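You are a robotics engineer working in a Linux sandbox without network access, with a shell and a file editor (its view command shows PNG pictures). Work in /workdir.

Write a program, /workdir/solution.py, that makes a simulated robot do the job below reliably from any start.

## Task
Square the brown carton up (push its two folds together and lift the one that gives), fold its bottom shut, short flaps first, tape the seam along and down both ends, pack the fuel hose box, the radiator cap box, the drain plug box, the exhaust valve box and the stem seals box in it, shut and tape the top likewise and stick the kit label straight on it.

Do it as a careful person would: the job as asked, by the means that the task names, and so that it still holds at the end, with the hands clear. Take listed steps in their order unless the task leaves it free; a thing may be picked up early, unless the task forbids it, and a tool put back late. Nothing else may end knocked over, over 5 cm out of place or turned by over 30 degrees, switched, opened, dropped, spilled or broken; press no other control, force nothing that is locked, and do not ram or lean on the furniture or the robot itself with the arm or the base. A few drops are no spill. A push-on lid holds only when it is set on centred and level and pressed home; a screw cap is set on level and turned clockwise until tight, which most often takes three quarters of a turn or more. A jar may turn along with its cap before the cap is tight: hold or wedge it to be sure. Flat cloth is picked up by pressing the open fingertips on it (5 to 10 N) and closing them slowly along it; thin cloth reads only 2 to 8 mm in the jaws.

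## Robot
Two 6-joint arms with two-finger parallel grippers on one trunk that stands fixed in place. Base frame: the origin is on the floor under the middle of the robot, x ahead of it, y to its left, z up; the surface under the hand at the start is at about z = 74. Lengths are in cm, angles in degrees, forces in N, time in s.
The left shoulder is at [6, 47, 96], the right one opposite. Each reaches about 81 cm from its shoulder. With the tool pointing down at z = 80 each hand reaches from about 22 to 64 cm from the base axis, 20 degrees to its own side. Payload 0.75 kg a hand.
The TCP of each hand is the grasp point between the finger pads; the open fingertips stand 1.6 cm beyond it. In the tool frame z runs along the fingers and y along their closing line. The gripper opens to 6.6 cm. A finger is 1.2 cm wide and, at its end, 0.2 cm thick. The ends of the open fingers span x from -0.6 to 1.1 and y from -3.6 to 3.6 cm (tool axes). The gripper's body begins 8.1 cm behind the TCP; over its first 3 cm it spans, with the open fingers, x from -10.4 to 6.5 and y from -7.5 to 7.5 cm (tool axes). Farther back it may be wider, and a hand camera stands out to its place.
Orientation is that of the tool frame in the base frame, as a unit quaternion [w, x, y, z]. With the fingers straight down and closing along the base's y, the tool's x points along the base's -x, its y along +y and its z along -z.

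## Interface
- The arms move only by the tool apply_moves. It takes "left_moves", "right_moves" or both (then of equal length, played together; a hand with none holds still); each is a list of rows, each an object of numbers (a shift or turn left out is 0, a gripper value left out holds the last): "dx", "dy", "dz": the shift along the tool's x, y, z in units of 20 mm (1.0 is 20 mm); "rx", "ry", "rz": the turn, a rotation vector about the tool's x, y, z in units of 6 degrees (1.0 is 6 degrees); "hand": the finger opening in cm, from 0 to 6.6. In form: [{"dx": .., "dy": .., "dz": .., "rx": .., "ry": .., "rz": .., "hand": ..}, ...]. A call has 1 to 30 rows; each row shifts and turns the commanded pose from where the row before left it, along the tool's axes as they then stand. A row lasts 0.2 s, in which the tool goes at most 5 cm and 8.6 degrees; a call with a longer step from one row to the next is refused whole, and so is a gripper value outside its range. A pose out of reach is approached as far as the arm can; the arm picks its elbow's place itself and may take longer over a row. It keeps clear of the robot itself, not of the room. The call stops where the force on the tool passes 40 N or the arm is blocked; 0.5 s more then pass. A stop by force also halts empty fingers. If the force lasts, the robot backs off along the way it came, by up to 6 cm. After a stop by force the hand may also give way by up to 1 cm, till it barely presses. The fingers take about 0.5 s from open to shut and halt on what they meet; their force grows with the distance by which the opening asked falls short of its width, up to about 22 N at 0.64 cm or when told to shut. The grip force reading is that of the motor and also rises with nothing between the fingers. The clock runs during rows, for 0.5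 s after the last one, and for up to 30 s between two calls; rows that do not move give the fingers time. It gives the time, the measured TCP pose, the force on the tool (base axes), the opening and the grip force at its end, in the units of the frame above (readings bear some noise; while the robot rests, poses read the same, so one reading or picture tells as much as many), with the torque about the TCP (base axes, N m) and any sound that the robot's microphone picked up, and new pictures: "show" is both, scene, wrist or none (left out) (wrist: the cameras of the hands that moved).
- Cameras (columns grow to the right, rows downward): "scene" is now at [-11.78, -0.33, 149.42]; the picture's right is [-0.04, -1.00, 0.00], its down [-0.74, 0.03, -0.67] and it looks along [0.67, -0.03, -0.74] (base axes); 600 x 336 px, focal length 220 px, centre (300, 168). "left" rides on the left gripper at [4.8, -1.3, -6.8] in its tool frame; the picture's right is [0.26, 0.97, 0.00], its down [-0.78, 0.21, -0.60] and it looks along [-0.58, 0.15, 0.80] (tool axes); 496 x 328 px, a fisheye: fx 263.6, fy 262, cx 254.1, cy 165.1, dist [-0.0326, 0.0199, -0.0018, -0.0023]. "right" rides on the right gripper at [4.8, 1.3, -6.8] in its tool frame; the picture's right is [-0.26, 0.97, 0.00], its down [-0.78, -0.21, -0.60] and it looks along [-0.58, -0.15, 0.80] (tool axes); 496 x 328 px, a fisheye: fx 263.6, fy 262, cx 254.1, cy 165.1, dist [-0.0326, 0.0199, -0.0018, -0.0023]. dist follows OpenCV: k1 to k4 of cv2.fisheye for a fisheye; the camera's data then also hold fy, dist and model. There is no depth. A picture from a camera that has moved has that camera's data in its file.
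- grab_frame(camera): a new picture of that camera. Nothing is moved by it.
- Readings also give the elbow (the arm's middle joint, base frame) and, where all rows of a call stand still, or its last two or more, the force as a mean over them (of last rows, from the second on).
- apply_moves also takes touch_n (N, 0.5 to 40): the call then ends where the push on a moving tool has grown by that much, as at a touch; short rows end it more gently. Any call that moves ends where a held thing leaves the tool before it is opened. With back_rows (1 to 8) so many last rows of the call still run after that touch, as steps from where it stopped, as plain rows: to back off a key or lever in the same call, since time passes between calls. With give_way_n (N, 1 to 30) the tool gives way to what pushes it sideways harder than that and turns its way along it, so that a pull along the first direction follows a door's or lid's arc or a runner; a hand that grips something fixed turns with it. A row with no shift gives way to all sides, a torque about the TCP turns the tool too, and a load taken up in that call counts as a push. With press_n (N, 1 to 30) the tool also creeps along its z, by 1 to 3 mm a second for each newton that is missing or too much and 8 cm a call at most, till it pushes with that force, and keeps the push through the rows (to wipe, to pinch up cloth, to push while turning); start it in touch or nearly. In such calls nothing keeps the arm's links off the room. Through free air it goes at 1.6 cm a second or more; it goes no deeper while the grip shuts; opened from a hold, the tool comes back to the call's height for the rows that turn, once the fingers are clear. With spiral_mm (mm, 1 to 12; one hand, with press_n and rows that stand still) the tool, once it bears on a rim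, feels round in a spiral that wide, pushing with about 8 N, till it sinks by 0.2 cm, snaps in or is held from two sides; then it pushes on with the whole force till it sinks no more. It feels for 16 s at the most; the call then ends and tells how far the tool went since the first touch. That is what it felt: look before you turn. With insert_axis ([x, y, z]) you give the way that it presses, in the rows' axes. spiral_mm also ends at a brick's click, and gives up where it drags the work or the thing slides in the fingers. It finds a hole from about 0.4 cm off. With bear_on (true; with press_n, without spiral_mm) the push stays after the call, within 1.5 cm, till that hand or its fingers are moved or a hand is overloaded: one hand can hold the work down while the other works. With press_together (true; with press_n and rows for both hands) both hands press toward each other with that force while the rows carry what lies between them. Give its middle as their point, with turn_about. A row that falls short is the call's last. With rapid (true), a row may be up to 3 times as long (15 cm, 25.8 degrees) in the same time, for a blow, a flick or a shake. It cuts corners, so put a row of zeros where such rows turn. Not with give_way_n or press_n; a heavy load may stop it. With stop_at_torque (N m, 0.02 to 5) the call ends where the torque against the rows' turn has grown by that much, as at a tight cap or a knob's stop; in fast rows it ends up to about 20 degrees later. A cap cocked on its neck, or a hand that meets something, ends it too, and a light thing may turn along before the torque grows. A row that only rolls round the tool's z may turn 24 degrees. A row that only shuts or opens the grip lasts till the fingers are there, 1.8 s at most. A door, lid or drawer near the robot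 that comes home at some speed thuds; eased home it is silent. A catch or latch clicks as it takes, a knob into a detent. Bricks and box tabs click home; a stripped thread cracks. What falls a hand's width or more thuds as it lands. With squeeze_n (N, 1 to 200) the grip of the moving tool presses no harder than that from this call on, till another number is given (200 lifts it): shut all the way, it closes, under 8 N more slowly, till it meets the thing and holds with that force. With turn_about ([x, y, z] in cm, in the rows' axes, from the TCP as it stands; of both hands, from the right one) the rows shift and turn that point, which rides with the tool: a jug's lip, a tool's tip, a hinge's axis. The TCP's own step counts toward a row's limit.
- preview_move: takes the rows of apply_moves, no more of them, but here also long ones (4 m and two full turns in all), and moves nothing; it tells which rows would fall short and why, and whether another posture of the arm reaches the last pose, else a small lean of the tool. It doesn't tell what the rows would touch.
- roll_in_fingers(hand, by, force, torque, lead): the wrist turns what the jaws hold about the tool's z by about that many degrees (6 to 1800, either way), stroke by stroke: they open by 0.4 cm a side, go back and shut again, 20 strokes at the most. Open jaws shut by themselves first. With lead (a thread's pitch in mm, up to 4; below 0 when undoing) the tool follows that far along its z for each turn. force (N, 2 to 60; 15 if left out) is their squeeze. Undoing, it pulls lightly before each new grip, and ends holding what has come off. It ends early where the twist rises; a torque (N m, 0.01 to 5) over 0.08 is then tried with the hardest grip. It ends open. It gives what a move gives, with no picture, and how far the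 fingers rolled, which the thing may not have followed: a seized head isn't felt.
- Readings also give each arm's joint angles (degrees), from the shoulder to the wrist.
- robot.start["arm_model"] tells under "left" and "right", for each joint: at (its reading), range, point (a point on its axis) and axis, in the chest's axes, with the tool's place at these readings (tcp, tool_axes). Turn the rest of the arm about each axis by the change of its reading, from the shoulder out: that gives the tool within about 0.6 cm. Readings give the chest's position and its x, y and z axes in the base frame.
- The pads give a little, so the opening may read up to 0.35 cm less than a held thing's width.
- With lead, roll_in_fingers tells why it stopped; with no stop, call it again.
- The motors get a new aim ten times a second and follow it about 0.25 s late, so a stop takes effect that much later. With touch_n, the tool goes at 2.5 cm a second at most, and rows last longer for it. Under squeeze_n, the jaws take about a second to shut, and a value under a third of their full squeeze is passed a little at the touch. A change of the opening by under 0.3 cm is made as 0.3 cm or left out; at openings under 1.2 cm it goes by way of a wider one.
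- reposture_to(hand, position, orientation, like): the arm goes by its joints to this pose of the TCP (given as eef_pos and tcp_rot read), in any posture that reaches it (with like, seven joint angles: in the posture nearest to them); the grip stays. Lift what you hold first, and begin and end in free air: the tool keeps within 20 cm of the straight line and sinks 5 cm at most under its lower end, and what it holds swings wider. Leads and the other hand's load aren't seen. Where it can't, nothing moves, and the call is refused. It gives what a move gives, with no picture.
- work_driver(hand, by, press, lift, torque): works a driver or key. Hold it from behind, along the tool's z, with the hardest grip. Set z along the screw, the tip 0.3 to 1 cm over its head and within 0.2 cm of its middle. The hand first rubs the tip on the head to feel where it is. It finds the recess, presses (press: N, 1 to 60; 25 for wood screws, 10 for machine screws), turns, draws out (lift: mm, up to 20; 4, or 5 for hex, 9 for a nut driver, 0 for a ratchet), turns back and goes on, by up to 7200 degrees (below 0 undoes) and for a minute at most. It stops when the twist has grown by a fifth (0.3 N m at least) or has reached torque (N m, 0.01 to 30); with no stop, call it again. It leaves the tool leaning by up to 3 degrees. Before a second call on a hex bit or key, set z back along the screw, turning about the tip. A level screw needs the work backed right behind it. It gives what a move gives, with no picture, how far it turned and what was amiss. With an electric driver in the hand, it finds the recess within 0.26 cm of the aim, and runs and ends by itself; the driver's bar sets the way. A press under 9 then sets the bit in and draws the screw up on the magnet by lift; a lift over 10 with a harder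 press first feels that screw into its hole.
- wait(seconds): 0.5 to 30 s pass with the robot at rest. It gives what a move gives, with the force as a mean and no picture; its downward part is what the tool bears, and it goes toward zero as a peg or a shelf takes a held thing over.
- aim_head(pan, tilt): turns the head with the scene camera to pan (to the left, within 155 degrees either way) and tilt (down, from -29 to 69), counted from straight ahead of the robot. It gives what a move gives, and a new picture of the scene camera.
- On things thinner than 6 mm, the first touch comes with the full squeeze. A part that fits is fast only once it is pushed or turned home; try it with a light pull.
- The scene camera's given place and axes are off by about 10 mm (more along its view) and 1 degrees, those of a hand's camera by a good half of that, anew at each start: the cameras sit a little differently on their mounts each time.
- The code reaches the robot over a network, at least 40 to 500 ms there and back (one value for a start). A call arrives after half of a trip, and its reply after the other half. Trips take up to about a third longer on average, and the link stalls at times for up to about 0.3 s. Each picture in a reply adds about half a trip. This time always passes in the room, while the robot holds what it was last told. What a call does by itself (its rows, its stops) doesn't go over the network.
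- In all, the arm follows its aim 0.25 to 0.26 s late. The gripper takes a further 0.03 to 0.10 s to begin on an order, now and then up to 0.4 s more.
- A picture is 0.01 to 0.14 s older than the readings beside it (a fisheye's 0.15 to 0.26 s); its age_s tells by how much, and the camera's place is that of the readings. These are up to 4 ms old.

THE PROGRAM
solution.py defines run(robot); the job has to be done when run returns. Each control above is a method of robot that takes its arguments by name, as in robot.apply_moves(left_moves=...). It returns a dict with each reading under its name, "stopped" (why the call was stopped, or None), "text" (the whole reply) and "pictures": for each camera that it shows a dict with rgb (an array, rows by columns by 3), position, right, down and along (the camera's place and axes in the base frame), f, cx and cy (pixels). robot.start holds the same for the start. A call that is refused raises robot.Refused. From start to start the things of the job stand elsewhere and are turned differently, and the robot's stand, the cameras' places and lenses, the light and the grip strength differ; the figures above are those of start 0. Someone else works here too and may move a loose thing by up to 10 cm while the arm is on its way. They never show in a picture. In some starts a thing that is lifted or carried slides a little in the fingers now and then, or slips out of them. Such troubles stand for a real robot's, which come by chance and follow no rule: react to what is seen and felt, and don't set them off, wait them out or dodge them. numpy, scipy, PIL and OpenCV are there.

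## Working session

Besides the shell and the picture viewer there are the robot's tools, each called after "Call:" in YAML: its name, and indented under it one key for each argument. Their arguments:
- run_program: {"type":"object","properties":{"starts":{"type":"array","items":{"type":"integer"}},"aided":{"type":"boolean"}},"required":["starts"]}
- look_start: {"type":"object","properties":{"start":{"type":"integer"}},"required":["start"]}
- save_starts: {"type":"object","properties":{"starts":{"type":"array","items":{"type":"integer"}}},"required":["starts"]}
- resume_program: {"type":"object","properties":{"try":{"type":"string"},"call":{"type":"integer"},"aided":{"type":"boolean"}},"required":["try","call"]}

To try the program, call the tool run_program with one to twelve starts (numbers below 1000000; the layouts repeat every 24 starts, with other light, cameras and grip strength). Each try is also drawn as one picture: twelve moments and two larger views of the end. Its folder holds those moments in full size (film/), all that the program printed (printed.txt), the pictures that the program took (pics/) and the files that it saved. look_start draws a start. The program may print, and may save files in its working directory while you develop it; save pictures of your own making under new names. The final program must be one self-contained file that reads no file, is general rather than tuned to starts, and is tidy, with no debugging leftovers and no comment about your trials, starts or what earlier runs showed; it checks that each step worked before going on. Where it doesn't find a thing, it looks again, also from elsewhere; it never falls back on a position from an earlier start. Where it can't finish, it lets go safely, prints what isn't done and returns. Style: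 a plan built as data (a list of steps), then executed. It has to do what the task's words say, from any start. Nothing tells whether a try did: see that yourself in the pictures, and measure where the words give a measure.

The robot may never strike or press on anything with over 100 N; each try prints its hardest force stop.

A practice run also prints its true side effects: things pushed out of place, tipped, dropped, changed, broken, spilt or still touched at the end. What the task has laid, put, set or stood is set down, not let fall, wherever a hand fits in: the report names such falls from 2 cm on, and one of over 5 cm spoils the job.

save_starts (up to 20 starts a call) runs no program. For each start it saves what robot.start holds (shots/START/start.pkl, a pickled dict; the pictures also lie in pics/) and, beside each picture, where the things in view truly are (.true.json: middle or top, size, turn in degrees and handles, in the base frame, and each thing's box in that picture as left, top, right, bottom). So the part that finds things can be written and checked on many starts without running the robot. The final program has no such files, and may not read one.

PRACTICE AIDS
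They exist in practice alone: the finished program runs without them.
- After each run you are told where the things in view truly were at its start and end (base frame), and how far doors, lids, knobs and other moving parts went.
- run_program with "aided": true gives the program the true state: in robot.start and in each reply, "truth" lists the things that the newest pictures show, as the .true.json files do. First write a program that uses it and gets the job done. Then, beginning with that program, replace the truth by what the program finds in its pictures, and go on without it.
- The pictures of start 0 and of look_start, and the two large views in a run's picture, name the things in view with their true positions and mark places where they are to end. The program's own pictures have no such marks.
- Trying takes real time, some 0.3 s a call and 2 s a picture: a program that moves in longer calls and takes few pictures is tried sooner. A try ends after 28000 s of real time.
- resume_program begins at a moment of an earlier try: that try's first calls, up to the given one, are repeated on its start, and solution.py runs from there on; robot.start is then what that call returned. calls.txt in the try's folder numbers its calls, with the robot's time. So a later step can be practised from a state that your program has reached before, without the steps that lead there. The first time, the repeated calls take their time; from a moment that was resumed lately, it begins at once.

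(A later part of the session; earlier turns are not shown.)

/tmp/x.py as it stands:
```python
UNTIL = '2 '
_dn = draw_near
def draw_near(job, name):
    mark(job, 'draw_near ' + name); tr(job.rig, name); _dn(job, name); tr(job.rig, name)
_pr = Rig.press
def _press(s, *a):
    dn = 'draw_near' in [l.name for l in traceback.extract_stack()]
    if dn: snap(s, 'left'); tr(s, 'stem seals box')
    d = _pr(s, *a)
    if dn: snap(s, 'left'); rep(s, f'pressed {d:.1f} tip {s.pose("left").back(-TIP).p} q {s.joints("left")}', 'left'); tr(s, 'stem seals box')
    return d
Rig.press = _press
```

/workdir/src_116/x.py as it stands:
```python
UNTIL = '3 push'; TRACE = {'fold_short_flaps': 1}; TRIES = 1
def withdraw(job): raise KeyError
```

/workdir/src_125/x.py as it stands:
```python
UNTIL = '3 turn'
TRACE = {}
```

Call:
resume_program:
  try: "162_start6024"
  call: 444
  aided: true

```text
start 6024: the program ran to its end; ended at 1098 s after 51 calls; force stops 2, the hardest at 58 N; side effects: none; picture: runs/165_start6024/film.png
truly, at the start (base frame, cm): brown carton middle [28.2, 3.3, 74.2], turned -86.0 degrees; fuel hose box middle [32.9, 42.8, 76.0], turned -5.0 degrees; brown carton inside top [23.7, 3.1, 82.8], turned -86.0 degrees; radiator cap box middle [38.2, 30.0, 76.0], turned -171.0 degrees; drain plug box middle [27.4, 25.6, 75.3], turned -77.0 degrees; exhaust valve box middle [51.4, -2.0, 75.4], turned -96.0 degrees; stem seals box middle [52.0, 32.1, 75.1], turned -68.0 degrees; kit label middle [43.5, -40.1, 81.5], turned -114.0 degrees; brown carton back wall middle [29.2, -13.6, 75.2], turned to 178.0 degrees (shut 90.0, open 0.0); brown carton left wall middle [28.0, 6.8, 74.9], turned to 2.0 degrees (shut 90.0, open 0.0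); brown carton back bottom flap middle [19.9, -14.2, 75.2], turned to 0.0 degrees (shut 90.0, open 0.0); brown carton back top flap middle [38.6, -13.1, 75.2], turned to 0.0 degrees (shut 90.0, open 0.0); brown carton front bottom flap middle [18.8, 2.7, 74.2], turned to 0.0 degrees (shut 90.0, open 0.0); brown carton left bottom flap middle [19.0, 6.3, 74.9], turned to 0.0 degrees (shut 90.0, open 0.0); brown carton front top flap middle [37.5, 3.9, 74.2], turned to 0.0 degrees (shut 90.0, open 0.0); brown carton left top flap middle [36.9, 7.4, 74.9], turned to 0.0 degrees (shut 90.0, open 0.0)
truly, at the end (base frame, cm): brown carton middle [40.0, -0.8, 79.2], turned -41.0 degrees; fuel hose box middle [32.5, -8.4, 76.4], turned 51.0 degrees; brown carton inside top [34.4, -7.4, 74.8], turned -41.0 degrees; radiator cap box middle [27.8, -4.4, 79.3], turned -132.0 degrees; drain plug box middle [27.9, -4.5, 76.0], turned -132.0 degrees; exhaust valve box middle [35.6, -11.0, 76.0], turned 51.0 degrees; stem seals box middle [32.5, -8.9, 79.5], turned -129.0 degrees; kit label middle [43.5, -40.1, 81.5], turned -114.0 degrees; brown carton back top flap middle [28.0, -15.6, 88.3], turned to -23.8 degrees (shut 90.0, open 0.0); red tape gun middle [27.6, -44.3, 76.9], turned 95.0 degrees; brown carton right top flap middle [40.4, -12.8, 84.1], turned to 88.0 degrees (shut 90.0, open 0.0); brown carton back wall middle [29.1, -14.3, 79.2], turned to 92.0 degrees (shut 90.0, open 0.0); label feeder middle [45.9, -41.2, 77.7], turned -114.0 degrees; brown carton right wall middle [43.8, -15.5, 79.2], turned to 88.0 degrees (shut 90.0, open 0.0); brown carton left top flap middle [28.1, -1.8, 86.5], turned to 53.9 degrees (shut 90.0, open 0.0); brown carton right bottom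 flap middle [40.4, -12.8, 74.5], turned to 89.8 degrees (shut 90.0, open 0.0)
truly, parts that move: brown carton back wall turns from 90 (shut) to 0 (open) degrees: 178 at the start, 67.4 to 178 on the way, 92 at the end; brown carton left wall turns from 90 (shut) to 0 (open) degrees: 2 at the start, 2 to 112.6 on the way, 88 at the end; brown carton back bottom flap turns from 90 (shut) to 0 (open) degrees: 0 at the start, -5.3 to 90.3 on the way, 90 at the end; brown carton back top flap turns from 90 (shut) to 0 (open) degrees: 0 at the start, -63.6 to 33.3 on the way, -23.8 at the end; brown carton front bottom flap turns from 90 (shut) to 0 (open) degrees: 0 at the start, -3.5 to 90.3 on the way, 90 at the end; brown carton left bottom flap turns from 90 (shut) to 0 (open) degrees: 0 at the start, -10.3 to 162.1 on the way, 89.8 at the end; brown carton front top flap turns from 90 (shut) to 0 (open) degrees: 0 at the start, -58.6 to 6.9 on the way, -20.3 at the end; brown carton left top flap turns from 90 (shut) to 0 (open) degrees: 0 at the start, -65.8 to 94.3 on the way, 53.9 at the end
```

```bash
cd /workdir && cut -c1-170 $(ls -d runs/* | tail -1)/printed.txt | grep -v "^     T:"
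```

```text
resumed 0.14299999999998592 (444, 30) ../162_start6024/state3.pkl
bench [35.5 -8.  74. ]
   !! stop at call 447 row 4 (right hand): the force on the tool passed its limit at 45
TROUBLE a move was stopped: stopped in row 4 (right hand): the force on the tool passed its limit 
out (8, 6, 0) miss [-6.4 -3.2] -4
@460 t1019 
 press 0.5 l e [ 0.5  0.6 -0.1] F [10 -2 -2] w6.6  r e [-0.4 -0.3 -0.3] F [-7 -8  2] w6.6   
 end l e [ 0.8  0.7 -0.2] F [10 -1 -3] w6.6  r e [-0.2 -0.1 -0.4] F [ 1  1 -4] w6.6   
  before letting go [34.6 -7.5]
back miss [-1.   0.4] 0
@472 t1046 
 press 0.5 l e [ 0.6  0.5 -0.3] F [ 8  2 -2] w6.6  r e [-0.5 -0.3 -0.4] F [ -7 -10   2] w6.6   
 end l e [0.9 0.8 0.7] F [-3  9  2] w6.6  r e [-0.2 -0.2 -0.1] F [-5 -4  3] w6.6   
  before letting go [34.6 -7.4]
TROUBLE the carton did not follow the hands
out (6, -5, 0) miss [-6.9  5.5] -1
@493 t1092 
back miss [-0.9  0.5] -1
@495 t1092 
DONE
END call 495                                                                                                                                                              
```

```bash
cd /workdir && ls && cat src/x.py && diff src_131/final_160.py final.py
```

```text
at.py
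b.sh
cl.py
design.py
dry.py
e.py
ed.py
ends.py
film.sh
final.py
ik1.py
last.sh
lay.py
lay2.py
lay3.py
lg.sh
mont.py
old
pic.sh
pics
pm.py
rec.py
runs
shots
show.sh
sid.py
sid2.py
sites.py
solution.py
src
src_108
src_112
src_116
src_125
src_131
start0
state3.pkl
sum.sh
t.py
t1.py
t2.py
t3.py
tb.py
tb2.py
tb3.py
tc.py
tc2.sh
tcal.py
tf.py
tg.py
tg2.py
tg3.py
tg4.py
tg5.py
tg6.py
tg7.py
tg8.py
th.py
tidy.py
tidy2.py
tidy3.py
tk.py
tl.py
tl2.py
tm.py
tn.py
tools.py
tq.py
treg.py
ts.py
tt.py
tv.py
tw.py
v
zoom.py
UNTIL = '10 fold_long_top'
def slide(job, tag):
    try: turn_for_taping(job); ok = True
    except Trouble as e: print('TROUBLE', str(e)[:90]); withdraw(job); ok = False
    snap(job.rig); c = true_carton(job.rig); print(tag, 'miss', (c.pose.p - job.bench.p)[:2], round(wrap(heading(c.pose.R[:, 0]) - heading(job.bench.R[:, 0])))); mark(job)
    return ok
_x_pr = Rig.press
def _x_press(s, *a):
    d = _x_pr(s, *a); rep(s, f' press {d:.1f}'); return d
Rig.press = _x_press
_x_lg = let_go
def let_go(rig):
    rep(rig, ' end'); snap(rig); print('  before letting go', true_carton(rig).pose.p[:2]); _x_lg(rig)
def extra(job):
    home = job.bench; print('bench', home.p)
    for d in ((8, 6, 0), (6, -5, 0)):
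        job.bench = Pose(home.p + vec(*d[:2], 0), rot(Z, d[2]) @ home.R); slide(job, f'out {d}')
        job.bench = home
        for _ in range(2):
            if slide(job, 'back'): break
1086a1087,1088
> # The boxes wait to the left of this, clear of the work on the carton.
> BOX_BORDER = 33
1239a1242,1256
> def set_apart(job, name, grip, border=BOX_BORDER):
>     set_box_down(job, free_spot(job, name, grip, border) @ grip)
>     look_for_boxes(job)
> 
> 
> def take_upright(job, name):
>     """Lifts a box with the hand upright, as it must be in the carton; one that is hemmed in is first set apart."""
>     for _ in range(3):
>         grip = take_box(job, name)
>         if abs(grip.R[0, 2]) < sin(10):
>             return grip
>         set_apart(job, name, grip)
>     raise Trouble(f'the {name} cannot be taken from above')
> 
> 
1243c1260
<     border = max(job.site.p[1] + 27, 33)
---
>     border = max(job.site.p[1] + 27, BOX_BORDER)
1251,1253c1268
<         grip = take_box(job, name)
<         set_box_down(job, free_spot(job, name, grip, border) @ grip)
<         look_for_boxes(job)
---
>         set_apart(job, name, take_box(job, name), border)
1546a1562
>     require(max(job.carton.upper('long')) > 60, 'the long flap does not fold')
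1862c1878
<     grip = take_box(job, name)
---
>     grip = take_upright(job, name)
1871a1888
>     require(rig.pose('left').p[2] < at.p[2] + 3, f'the {name} does not go down into its place')
```

```bash
cd /workdir && grep -n "^def \|^class \|^    def " final.py | wc -l && sed -n 1,520p final.py
```

```text
225
"""Erects a flat carton, tapes its bottom, packs five boxes in it, tapes its top and labels it.

The things are found by fitting shapes made of blocks to the edges in the pictures. PLAN, at the end of the file,
lists the steps part by part. A step that finds that it did not work raises Trouble; the hands then withdraw and the
part is begun again, leaving out what is seen to be done. Lengths are in cm and angles in degrees.
"""
import re
from collections import namedtuple
from contextlib import suppress
from functools import partial
from itertools import product

import cv2
import numpy as np
from scipy import ndimage
from scipy.spatial import ConvexHull
from scipy.spatial.transform import Rotation

X, Y, Z = np.eye(3)
TABLE = 74.0
HANDS = ('left', 'right')
SIDE = {'left': 1, 'right': -1}
CAMERAS = ('scene', *HANDS)


class Trouble(Exception):
    """A step did not work."""


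class Slip(Trouble):
    """A held thing slipped out of the fingers."""


def require(fact, complaint):
    if not fact:
        raise Trouble(complaint)


def both(value):
    return dict.fromkeys(HANDS, value)


def through(stages):
    """Turns a list of poses by hand into a path for each hand."""
    return {hand: [stage[hand] for stage in stages] for hand in stages[0]}


# ---------------------------------------------------------------- geometry

def vec(*v):
    return np.array(v, float)


def unit(v):
    v = np.asarray(v, float)
    return v / np.linalg.norm(v, axis=-1, keepdims=True)


def sin(deg):
    return np.sin(np.radians(deg))


def cos(deg):
    return np.cos(np.radians(deg))


def heading(v):
    """The angle of a vector about the vertical."""
    return np.degrees(np.arctan2(v[1], v[0]))


def wrap(deg, period=360):
    return (deg + period / 2) % period - period / 2


def rot(axis, deg):
    return Rotation.from_rotvec(unit(axis) * np.radians(deg)).as_matrix()


def turn_vector(R):
    return np.degrees(Rotation.from_matrix(R).as_rotvec())


def turn_matrix(v):
    return Rotation.from_rotvec(np.radians(v)).as_matrix()


def frame(z, x=None, y=None):
    """The rotation with this z axis whose x (or y) axis is nearest to the one given."""
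    z = unit(z)
    if x is None:
        x = np.cross(y, z)
    x = unit(np.asarray(x, float) - z * np.dot(x, z))
    return np.column_stack([x, np.cross(z, x), z])


class Pose:
    """A rigid transform: pose @ pose composes, pose @ points maps points."""

    def __init__(self, p=(0, 0, 0), R=np.eye(3)):
        self.p, self.R = np.array(p, float), np.array(R, float)

    def __matmul__(self, other):
        if isinstance(other, Pose):
            return Pose(self.p + self.R @ other.p, self.R @ other.R)
        return np.asarray(other, float) @ self.R.T + self.p

    def __add__(self, shift):
        return Pose(self.p + shift, self.R)

    def inv(self):
        return Pose(-self.R.T @ self.p, self.R.T)

    def back(self, distance):
        return self + -distance * self.R[:, 2]

    def turned(self, axis, deg, about=None):
        about = self.p if about is None else np.asarray(about, float)
        R = rot(axis, deg)
        return Pose(about + R @ (self.p - about), R @ self.R)

    def toward(self, other, share):
        turn = turn_vector(self.R.T @ other.R)
        return Pose(self.p + share * (other.p - self.p), self.R @ turn_matrix(share * turn))

    def gap(self, other):
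        """The distance and the angle to another pose."""
        return np.linalg.norm(self.p - other.p), np.linalg.norm(turn_vector(self.R.T @ other.R))


def near(a, b, shift, turn):
    return bool(np.less(a.gap(b), (shift, turn)).all())


def straight(start, goal):
    """Poses on the direct way from start to goal."""
    return [start.toward(goal, share) for share in np.linspace(0, 1, 7)]


def level(pose):
    """The pose's place and heading on the floor."""
    return Pose(pose.p * (1, 1, 0), rot(Z, heading(pose.R[:, 0])))


def outside(points, pose, size):
    """How far the nearest of the points lies outside a block (negative inside)."""
    beyond = np.abs(pose.inv() @ points) - np.asarray(size) / 2
    return (np.linalg.norm(np.maximum(beyond, 0), axis=-1) + np.minimum(beyond.max(-1), 0)).min()


# ---------------------------------------------------------------- the arms

DOWN = frame(-Z, x=-X)
TIP = 1.6
OPEN = 6.6
LONGEST_ROW = 4.8, 8.3
SHOULDER = {'left': vec(6, 47, 96), 'right': vec(6, -47, 96)}
MIRROR = {'left': -1, 'right': 1}
UPPER_ARM, FOREARM, WRIST_TO_TCP, CRANK = 30.585, 30.0, 19.98, 11.227
# The usable range of each joint, the shoulder's sag included.
JOINT_RANGE = np.array([[-175, 175], [-104, 72], [16, 178], [-175, 175], [-105, 126], [-175, 175]], float)
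PARKED = {hand: Pose([22, 64 * s, 102], rot(Z, 30 * s) @ DOWN) for hand, s in SIDE.items()}
READY = {hand: Pose([32, 32 * s, 102], DOWN) for hand, s in SIDE.items()}


def tip_at(point, R):
    """The TCP pose that has the fingertips at this point."""
    return Pose(point, R).back(TIP)


def leaning(toward, tilt, camera=-1):
    """The tool pointing down and `toward` a level direction, its camera under it (-1) or over it (1)."""
    return frame(toward * sin(tilt) - Z * cos(tilt), x=camera * (toward * cos(tilt) + Z * sin(tilt)))


def joints_for(hand, pose, like=None):
    """The six joint angles for a TCP pose (wrist posture nearest to `like`), or None."""
    wrist = pose.back(WRIST_TO_TCP).p - SHOULDER[hand]
    d = np.linalg.norm(wrist)
    if not 8 < d < UPPER_ARM + FOREARM:
        return None
    swing = heading(wrist)
    lean = heading((wrist[2], np.hypot(*wrist[:2])))
    upper = lean - CRANK - np.degrees(np.arccos((UPPER_ARM**2 + d * d - FOREARM**2) / (2 * UPPER_ARM * d)))
    fore = lean + np.degrees(np.arccos((FOREARM**2 + d * d - UPPER_ARM**2) / (2 * FOREARM * d)))
    M = (rot(Z, swing) @ rot(Y, fore)).T @ pose.R
    roll, bend, spin = heading(M[:, 2]), np.degrees(np.arccos(np.clip(M[2, 2], -1, 1))), heading((-M[2, 0], M[2, 1]))
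    m = MIRROR[hand]
    q = vec(m * swing, upper, fore - upper, m * roll, bend, m * spin)
    if like is not None and abs(wrap(q[3] - like[3])) > 90:
        q[3:] = wrap(q[3] + 180), -bend, wrap(q[5] + 180)
    if like is not None:
        q[[3, 5]] = like[[3, 5]] + wrap(q[[3, 5]] - like[[3, 5]])
    return q


def pose_for(hand, q):
    """The TCP pose at these joint angles."""
    m = MIRROR[hand]
    swing = rot(Z, m * q[0])
    fore = swing @ rot(Y, q[1] + q[2])
    wrist = SHOULDER[hand] + UPPER_ARM * swing @ rot(Y, q[1] + CRANK) @ Z + FOREARM * fore @ Z
    return Pose(wrist, fore @ rot(Z, m * q[3]) @ rot(Y, q[4]) @ rot(Z, m * q[5])).back(-WRIST_TO_TCP)


def within_reach(hand, pose):
    """The pose, leant about the fingertips as far as it takes to keep the elbow bent."""
    tips = pose.back(-TIP).p
    for lean in range(35):
        leant = pose.turned(np.cross(pose.R[:, 2], tips - SHOULDER[hand]), lean, tips)
        if np.linalg.norm(leant.back(WRIST_TO_TCP).p - SHOULDER[hand]) < 59.5 and joints_for(hand, leant)[1] < 66:
            return leant
    return pose


def swing(hand, start, goal, steps=12):
    """The poses on the way from start to goal when all joints turn evenly."""
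    a, b = (joints_for(hand, within_reach(hand, pose)) for pose in (start, goal))
    if a is None or b is None:
        raise Trouble(f'the {hand} hand cannot reach {np.round(goal.p)}')
    return [pose_for(hand, a + (b - a) * (i + 1) / steps) for i in range(steps)]


def joint_room(q):
    """How many degrees the joints stay off their nearest limit."""
    return -99.0 if q is None else float(min((q - JOINT_RANGE[:, 0]).min(), (JOINT_RANGE[:, 1] - q).min()))


def sag_and_friction(hand, q, load):
    """Per joint, in degrees: how far gravity bends it off its command, and how far friction holds it back."""
    m = MIRROR[hand]
    fore = rot(Z, m * q[0]) @ rot(Y, q[1] + q[2])
    tool = pose_for(hand, q).R[:, 2]
    levers = vec(sin(q[1] + CRANK), sin(q[1] + q[2]), tool @ rot(Z, m * q[0]) @ X)
    shoulder = levers @ (vec(1.13, 0.68, 0.29) + load * vec(0.29, 0.29, 0.19))
    elbow = levers @ (vec(0, 0.44, 0) + load * vec(0, 0.29, 0.19))
    droop = np.cross(Z, tool)
    sag = vec(0, shoulder, elbow, 0.4 * m * droop @ fore[:, 2], 0.13 * droop @ fore @ rot(Z, m * q[3]) @ Y, 0)
    return sag, vec(0.15, 0.35 + 0.48 * abs(shoulder), 0.1 + 0.8 * abs(elbow), 0.15, 0.15, 0.15)


def shoulder_load(hand, pose):
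    """How hard the shoulder has to work with a load in the hand; from about 2.3 on it can hardly lift."""
    q = joints_for(hand, pose)
    return 99.0 if q is None else sag_and_friction(hand, q, 1)[0][1]


def lifting_steps(hand, a, b):
    """How many steps the shoulder needs to lift a load from one pose to another; stretched out, it is slow."""
    start, end = joints_for(hand, a), joints_for(hand, b)
    if start is None or end is None:
        return 1
    return (start[1] - end[1]) / np.interp(shoulder_load(hand, a), (1.5, 1.9, 2.25), (6, 1.8, 0.5))


def in_step(paths, shift, turn, loaded=()):
    """Cuts the hands' paths into equally many short steps; wide turns go the way that suits the wrist's joints."""
    steps = {hand: [] for hand in paths}
    for leg in range(1, max(map(len, paths.values()))):
        ends = {hand: (path[min(leg, len(path)) - 1], path[min(leg, len(path) - 1)]) for hand, path in paths.items()}
        needs = [max(np.divide(a.gap(b), (shift, turn))) for a, b in ends.values()]
        needs += [lifting_steps(hand, *ends[hand]) for hand in loaded]
        count = max(1, int(np.ceil(max(needs) - 1e-6)))
        for hand, (a, b) in ends.items():
            line = [a.toward(b, (i + 1) / count) for i in range(count)]
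            turns = swing(hand, a, b, count) if a.gap(b)[1] > 25 else line
            steps[hand] += [Pose(at.p, turned.R) for at, turned in zip(line, turns)]
    return steps


class Rig:
    """The robot, driven by absolute poses; the commands lead the soft joints by their sag and friction."""

    def __init__(self, robot):
        self.robot, self.reply = robot, robot.start
        self.load = dict.fromkeys(HANDS, 0.0)
        self.zero = {hand: np.zeros(6) for hand in HANDS}
        self.heard = ''
        self.aim = {hand: self.pose(hand) for hand in HANDS}
        self.sent = dict(self.aim)
        self.lead = {hand: np.zeros(6) for hand in HANDS}

    def rebase(self):
        """Commands both hands anew to where they stand."""
        for hand in HANDS:
            try:
                self.anchor(hand, self.pose(hand), self.joints(hand))
            except self.robot.Refused:
                self.aim[hand], self.sent[hand] = self.pose(hand), self.correction(hand).inv() @ self.pose(hand)

    def correction(self, hand):
        """The motion from where the motors read the hand to where it is."""
        return pose_for(hand, self.joints(hand)) @ pose_for(hand, self.joints(hand) - self.zero[hand]).inv()

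    def pose(self, hand):
        w, x, y, z = self.reply[hand + '_tcp_rot']
        return self.correction(hand) @ Pose(self.reply[hand + '_eef_pos'], Rotation.from_quat([x, y, z, w]).as_matrix())

    def joints(self, hand):
        return np.delete(self.reply[hand + '_joint angles'], 2) + self.zero[hand]

    def opening(self, hand):
        return self.reply[hand + '_gripper_width']

    def lag(self, hand):
        """By how much something holds the hand back from its aim."""
        return self.pose(hand).p - self.aim[hand].p

    def anchor(self, hand, pose, like=None):
        """Goes to a pose in free air by an absolute command, from which later rows count."""
        q = joints_for(hand, pose, like) - self.zero[hand]
        sent = pose_for(hand, q - sag_and_friction(hand, q, self.load[hand])[0])
        x, y, z, w = Rotation.from_matrix(sent.R).as_quat()
        self.reply = self.robot.reposture_to(hand=hand, position=sent.p.tolist(), orientation=[w, x, y, z],
                                             like=np.insert(q, 2, 0).tolist())
        self.aim[hand], self.sent[hand], self.lead[hand] = pose, sent, np.zeros(6)

    def _command(self, hand, track):
        """The commands that make the hand follow a track of poses."""
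        q, commands = joints_for(hand, self.aim[hand], self.joints(hand)), []
        for pose in track:
            before, q = q, joints_for(hand, pose, q)
            if q is not None and abs(q[5]) < 190:
                q[5] = np.clip(q[5], -172.5, 172.5)
            if joint_room(q) < min(2, joint_room(before) - 0.1):
                raise Trouble(f'the {hand} hand cannot reach {np.round(pose.p)}')
            sag, friction = sag_and_friction(hand, q, self.load[hand])
            self.lead[hand] = np.clip(self.lead[hand] + (q - before) / 0.25, -1, 1)
            commands.append(pose_for(hand, q - self.zero[hand] - sag + friction * self.lead[hand]))
        return commands

    def move(self, paths, speed=15.0, spin=35.0, grip=None, rest=0, stalls=0, **options):
        """Leads each hand of `paths` through its poses, in step."""
        paths = {hand: [self.aim[hand]] + [within_reach(hand, pose) for pose in np.atleast_1d(path)]
                 for hand, path in paths.items()}
        tracks = in_step(paths, 0.2 * speed, 0.2 * spin)
        leads = {hand: self._command(hand, tracks[hand]) for hand in paths}
        commands = in_step({hand: [self.sent[hand]] + lead + lead[-1:] * rest for hand, lead in leads.items()},
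                           *LONGEST_ROW, [hand for hand in paths if self.load[hand]])
        rows = {}
        for hand, poses in commands.items():
            poses = [self.sent[hand]] + poses
            rows[hand] = [self._row(a.inv() @ b, (grip or {}).get(hand)) for a, b in zip(poses, poses[1:])]
            self.aim[hand], self.sent[hand] = paths[hand][-1], poses[-1]
        self.heard, openings = '', {hand: self.opening(hand) for hand in paths}
        for first in range(0, len(poses) - 1, 30):
            moves = {hand + '_moves': rows[hand][first:first + 30] for hand in rows}
            self.reply = self.robot.apply_moves(**moves, **options)
            self.heard += ' '.join(line for line in self.reply['text'].splitlines() if line.startswith('heard'))
            stop = self.reply['stopped']
            if 'short by' in self.reply['text'] and not stop:
                self.rebase()
                short = max(self.aim[hand].gap(path[-1])[0] for hand, path in paths.items())
                return require(short < 2.5, 'a pose is out of reach')
            if stop:
                self.rebase()
                row = first + int(re.search(r'row (\d+)', stop)[1])
                gaps = [[sum(pose.gap(commands[hand][row - 1])) for pose in leads[hand]] for hand in paths]
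                done = np.sum(gaps, axis=0).argmin()
                if 'left the tool' in stop:
                    if not grip and any(self.opening(hand) <= max(0.1, openings[hand] / 2) for hand in paths):
                        raise Slip('the held thing slipped out')
                else:
                    sagged = all(np.hypot(*(self.aim[hand].p - tracks[hand][done].p)[:2]) < 4 for hand in paths)
                    patience = 5 if any(self.load[hand] for hand in paths) else 1
                    require('blocked;' in stop and sagged and stalls < patience, f'a move was stopped: {stop}')
                    speed, spin, stalls = 1.5, 6, stalls + 1
                remaining = {hand: track[done:] for hand, track in tracks.items()}
                return self.move(remaining, speed=speed, spin=spin, grip=grip, rest=rest, stalls=stalls, **options)

    def swing_to(self, hand, goal, *further, **options):
        """Brings a hand to a goal with all its joints turning evenly, and straight on through further poses."""
        self.move({hand: swing(hand, self.aim[hand], goal) + list(further)}, **options)

    def escape(self, hand, pose):
        """Moves a hand toward a pose, as far as its joints allow."""
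        q = joints_for(hand, self.aim[hand], self.joints(hand))
        goal = joints_for(hand, within_reach(hand, pose), q)
        if goal is not None:
            goal = np.clip(goal, *(JOINT_RANGE + (4, -4)).T)
            self.move({hand: [pose_for(hand, q + share * (goal - q)) for share in np.linspace(0.1, 1, 10)]}, speed=8)

    def unwind(self, hand, pose):
        """Brings a hand through free air to a pose, from whatever posture its wrist is in."""
        q = self.joints(hand)
        if q[4] > 10 and abs(q[[3, 5]]).max() < 160:
            return self.swing_to(hand, pose, spin=25)
        try:
            self.anchor(hand, pose)
        except self.robot.Refused:
            self.escape(hand, self.aim[hand] + vec(8, 20 * np.sign(SHOULDER[hand][1]), 4))
            self.anchor(hand, pose)

    def press(self, poses, depth, limit, strain):
        """Moves the hands to poses(depth), deeper and deeper till they are held back by `strain`; returns the depth."""
        while True:
            here, deeper = poses(depth), poses(depth + 1)
            self.move(here, speed=4)
            held = np.mean([self.lag(hand) @ (here[hand].p - deeper[hand].p) for hand in here])
            if held > strain - 0.15 or depth >= limit:
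                return depth
            depth = min(limit, depth + strain + 0.15 - max(held, 0))

    def lower(self, hand, pose, doubt):
        """Sets a held thing down at a pose, or where it meets something up to `doubt` higher."""
        try:
            self.press(lambda depth: {hand: pose + -depth * Z}, -doubt, 0, 0.7)
        except Trouble:
            if self.pose(hand).gap(pose)[0] > 3:
                raise

    @staticmethod
    def _row(step, opening):
        row = dict(zip(('dx', 'dy', 'dz', 'rx', 'ry', 'rz'), map(float, [*step.p / 2, *turn_vector(step.R) / 6])))
        return row if opening is None else {**row, 'hand': float(opening)}

    def grip(self, openings, **options):
        self.move({hand: self.aim[hand] for hand in openings}, grip=openings, rest=1, **options)


# ---------------------------------------------------------------- the shapes of the things

def block(size, pose=Pose()):
    """A list of one block: its middle and its three half edges."""
    return np.vstack([pose.p, (pose.R * size).T / 2])[None]


def drum(radius, height, pose):
    """A cylinder, made of blocks."""
    size = 2 * radius, radius * 0.39, height
    return np.vstack([block(size, pose @ Pose(R=rot(Z, turn))) for turn in np.arange(0, 180, 22.5)])


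def placed(pose, blocks):
    """The blocks, moved by a pose."""
    return blocks @ pose.R.T + np.outer((1, 0, 0, 0), pose.p)


BOXES = {'fuel hose box': (10, 4.5, 4), 'radiator cap box': (6.2, 5.5, 4), 'drain plug box': (9, 4.8, 2.6),
         'exhaust valve box': (10.5, 2.8, 2.8), 'stem seals box': (6, 4.5, 2.2)}
WHITE_BOX = 'exhaust valve box'
HANDLE, HUB = block((2.05, 13.35, 2.55), Pose([3.3, 23.35, 0])), Pose([5.8, 10.5, 0])
GUN = np.vstack([HANDLE, drum(3.75, 0.2, HUB + 2.45 * Z)])
LOADED_GUN = np.vstack([HANDLE, drum(5.3, 4.9, HUB), block((11.6, 0.05, 4.8), Pose([3.8, 2.65, 0], rot(Z, 31)))])
ROLLER = 1.4
LABEL = block((7.6, 11.4, 0.05))
FEEDER_RIM = [(x, y, 0) for x in (-6, 6) for y in (-3.4, 2.6, 8.6)]
LENGTH, WIDTH, CARD, FLAP = 24.0, 17.0, 0.35, 8.6
WALLS = ('front', 'right', 'back', 'left')
PAIRS = {'long': ('front', 'back'), 'short': ('left', 'right')}
DECK = 5.08
HINGE_HEIGHT = {'front': DECK, 'back': DECK, 'right': 4.7, 'left': 4.7}
ENDS = {'bottom': -1, 'top': 1}
OUTWARD = {('left', 'short'): X, ('right', 'short'): -X, ('left', 'long'): -Y, ('right', 'long'): Y}


class Carton:
    """Own axes: x toward the left wall, y from front to back, z from bottom to top; origin in the middle."""

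    def __init__(self, pose, square=90.0, flaps=None):
        self.pose, self.square = pose, square
        self.flaps = {(wall, end): 0.0 for wall in WALLS for end in ENDS} | (flaps or {})

    def wall(self, name):
        """Own-axes middle, direction along, outward normal and length of a wall."""
        side = vec(-cos(self.square), sin(self.square), 0)
        middle, along, length = {'front': (-side * WIDTH / 2, X, LENGTH), 'back': (side * WIDTH / 2, -X, LENGTH),
                                 'left': (X * LENGTH / 2, side, WIDTH), 'right': (-X * LENGTH / 2, -side, WIDTH)}[name]
        out = vec(along[1], -along[0], 0)
        return middle + out * CARD / 2, along, out, length

    def flap(self, name, end):
        """Own-axes middle of the hinge, direction along it, direction to the free edge and length of a flap."""
        middle, along, out, length = self.wall(name)
        angle = self.flaps[name, end]
        up = Z * ENDS[end]
        return middle + up * HINGE_HEIGHT[name], along, up * cos(angle) - out * sin(angle), length - 0.45

    def blocks(self):
        """The walls and flaps, where they are."""
        panels = []
        for name in WALLS:
            middle, along, out, length = self.wall(name)
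            panels.append([middle, along * (length + 0.2) / 2, Z * HINGE_HEIGHT[name], out * CARD / 2])
            for end in ENDS:
                hinge, _, way, breadth = self.flap(name, end)
                face = out * way[2] - Z * (way @ out)
                panels.append([hinge + way * FLAP / 2, along * breadth / 2, way * FLAP / 2, face * CARD / 2])
        return placed(self.pose, np.array(panels))

    @property
    def end(self):
        """The end that is up."""
        return 'top' if self.pose.R[2, 2] > 0 else 'bottom'

    @property
    def stands(self):
        return bool(abs(self.pose.R[2, 2]) > 0.7)

    def upper(self, kind):
        """By how much the two upper long or short flaps are folded in."""
        return [self.flaps[wall, self.end] for wall in PAIRS[kind]]

    def long_wall(self, hand):
        """The long wall on this hand's side."""
        return 'front' if (hand == 'left') == (self.end == 'top') else 'back'

    def folded(self, angles):
        """The carton with these of its upper flaps at these angles."""
        return Carton(self.pose, self.square, self.flaps | {(wall, self.end): angle for wall, angle in angles.items()})

    def varied(self, values):
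        """The carton slid, turned, skewed and with its upper flaps folded by these values, resting on the table."""
        carton = self.folded({wall: self.flaps[wall, self.end] + more for wall, more in zip(WALLS, values[4:])})
        carton.pose, carton.square = self.pose.turned(Z, values[2]) + (*values[:2], 0), self.square + values[3]
        heights = carton.blocks()[:, :, 2]
        carton.pose.p[2] += TABLE - min(heights[:, 0] - np.abs(heights[:, 1:]).sum(1))
        return carton

    def carried(self, motion):
```

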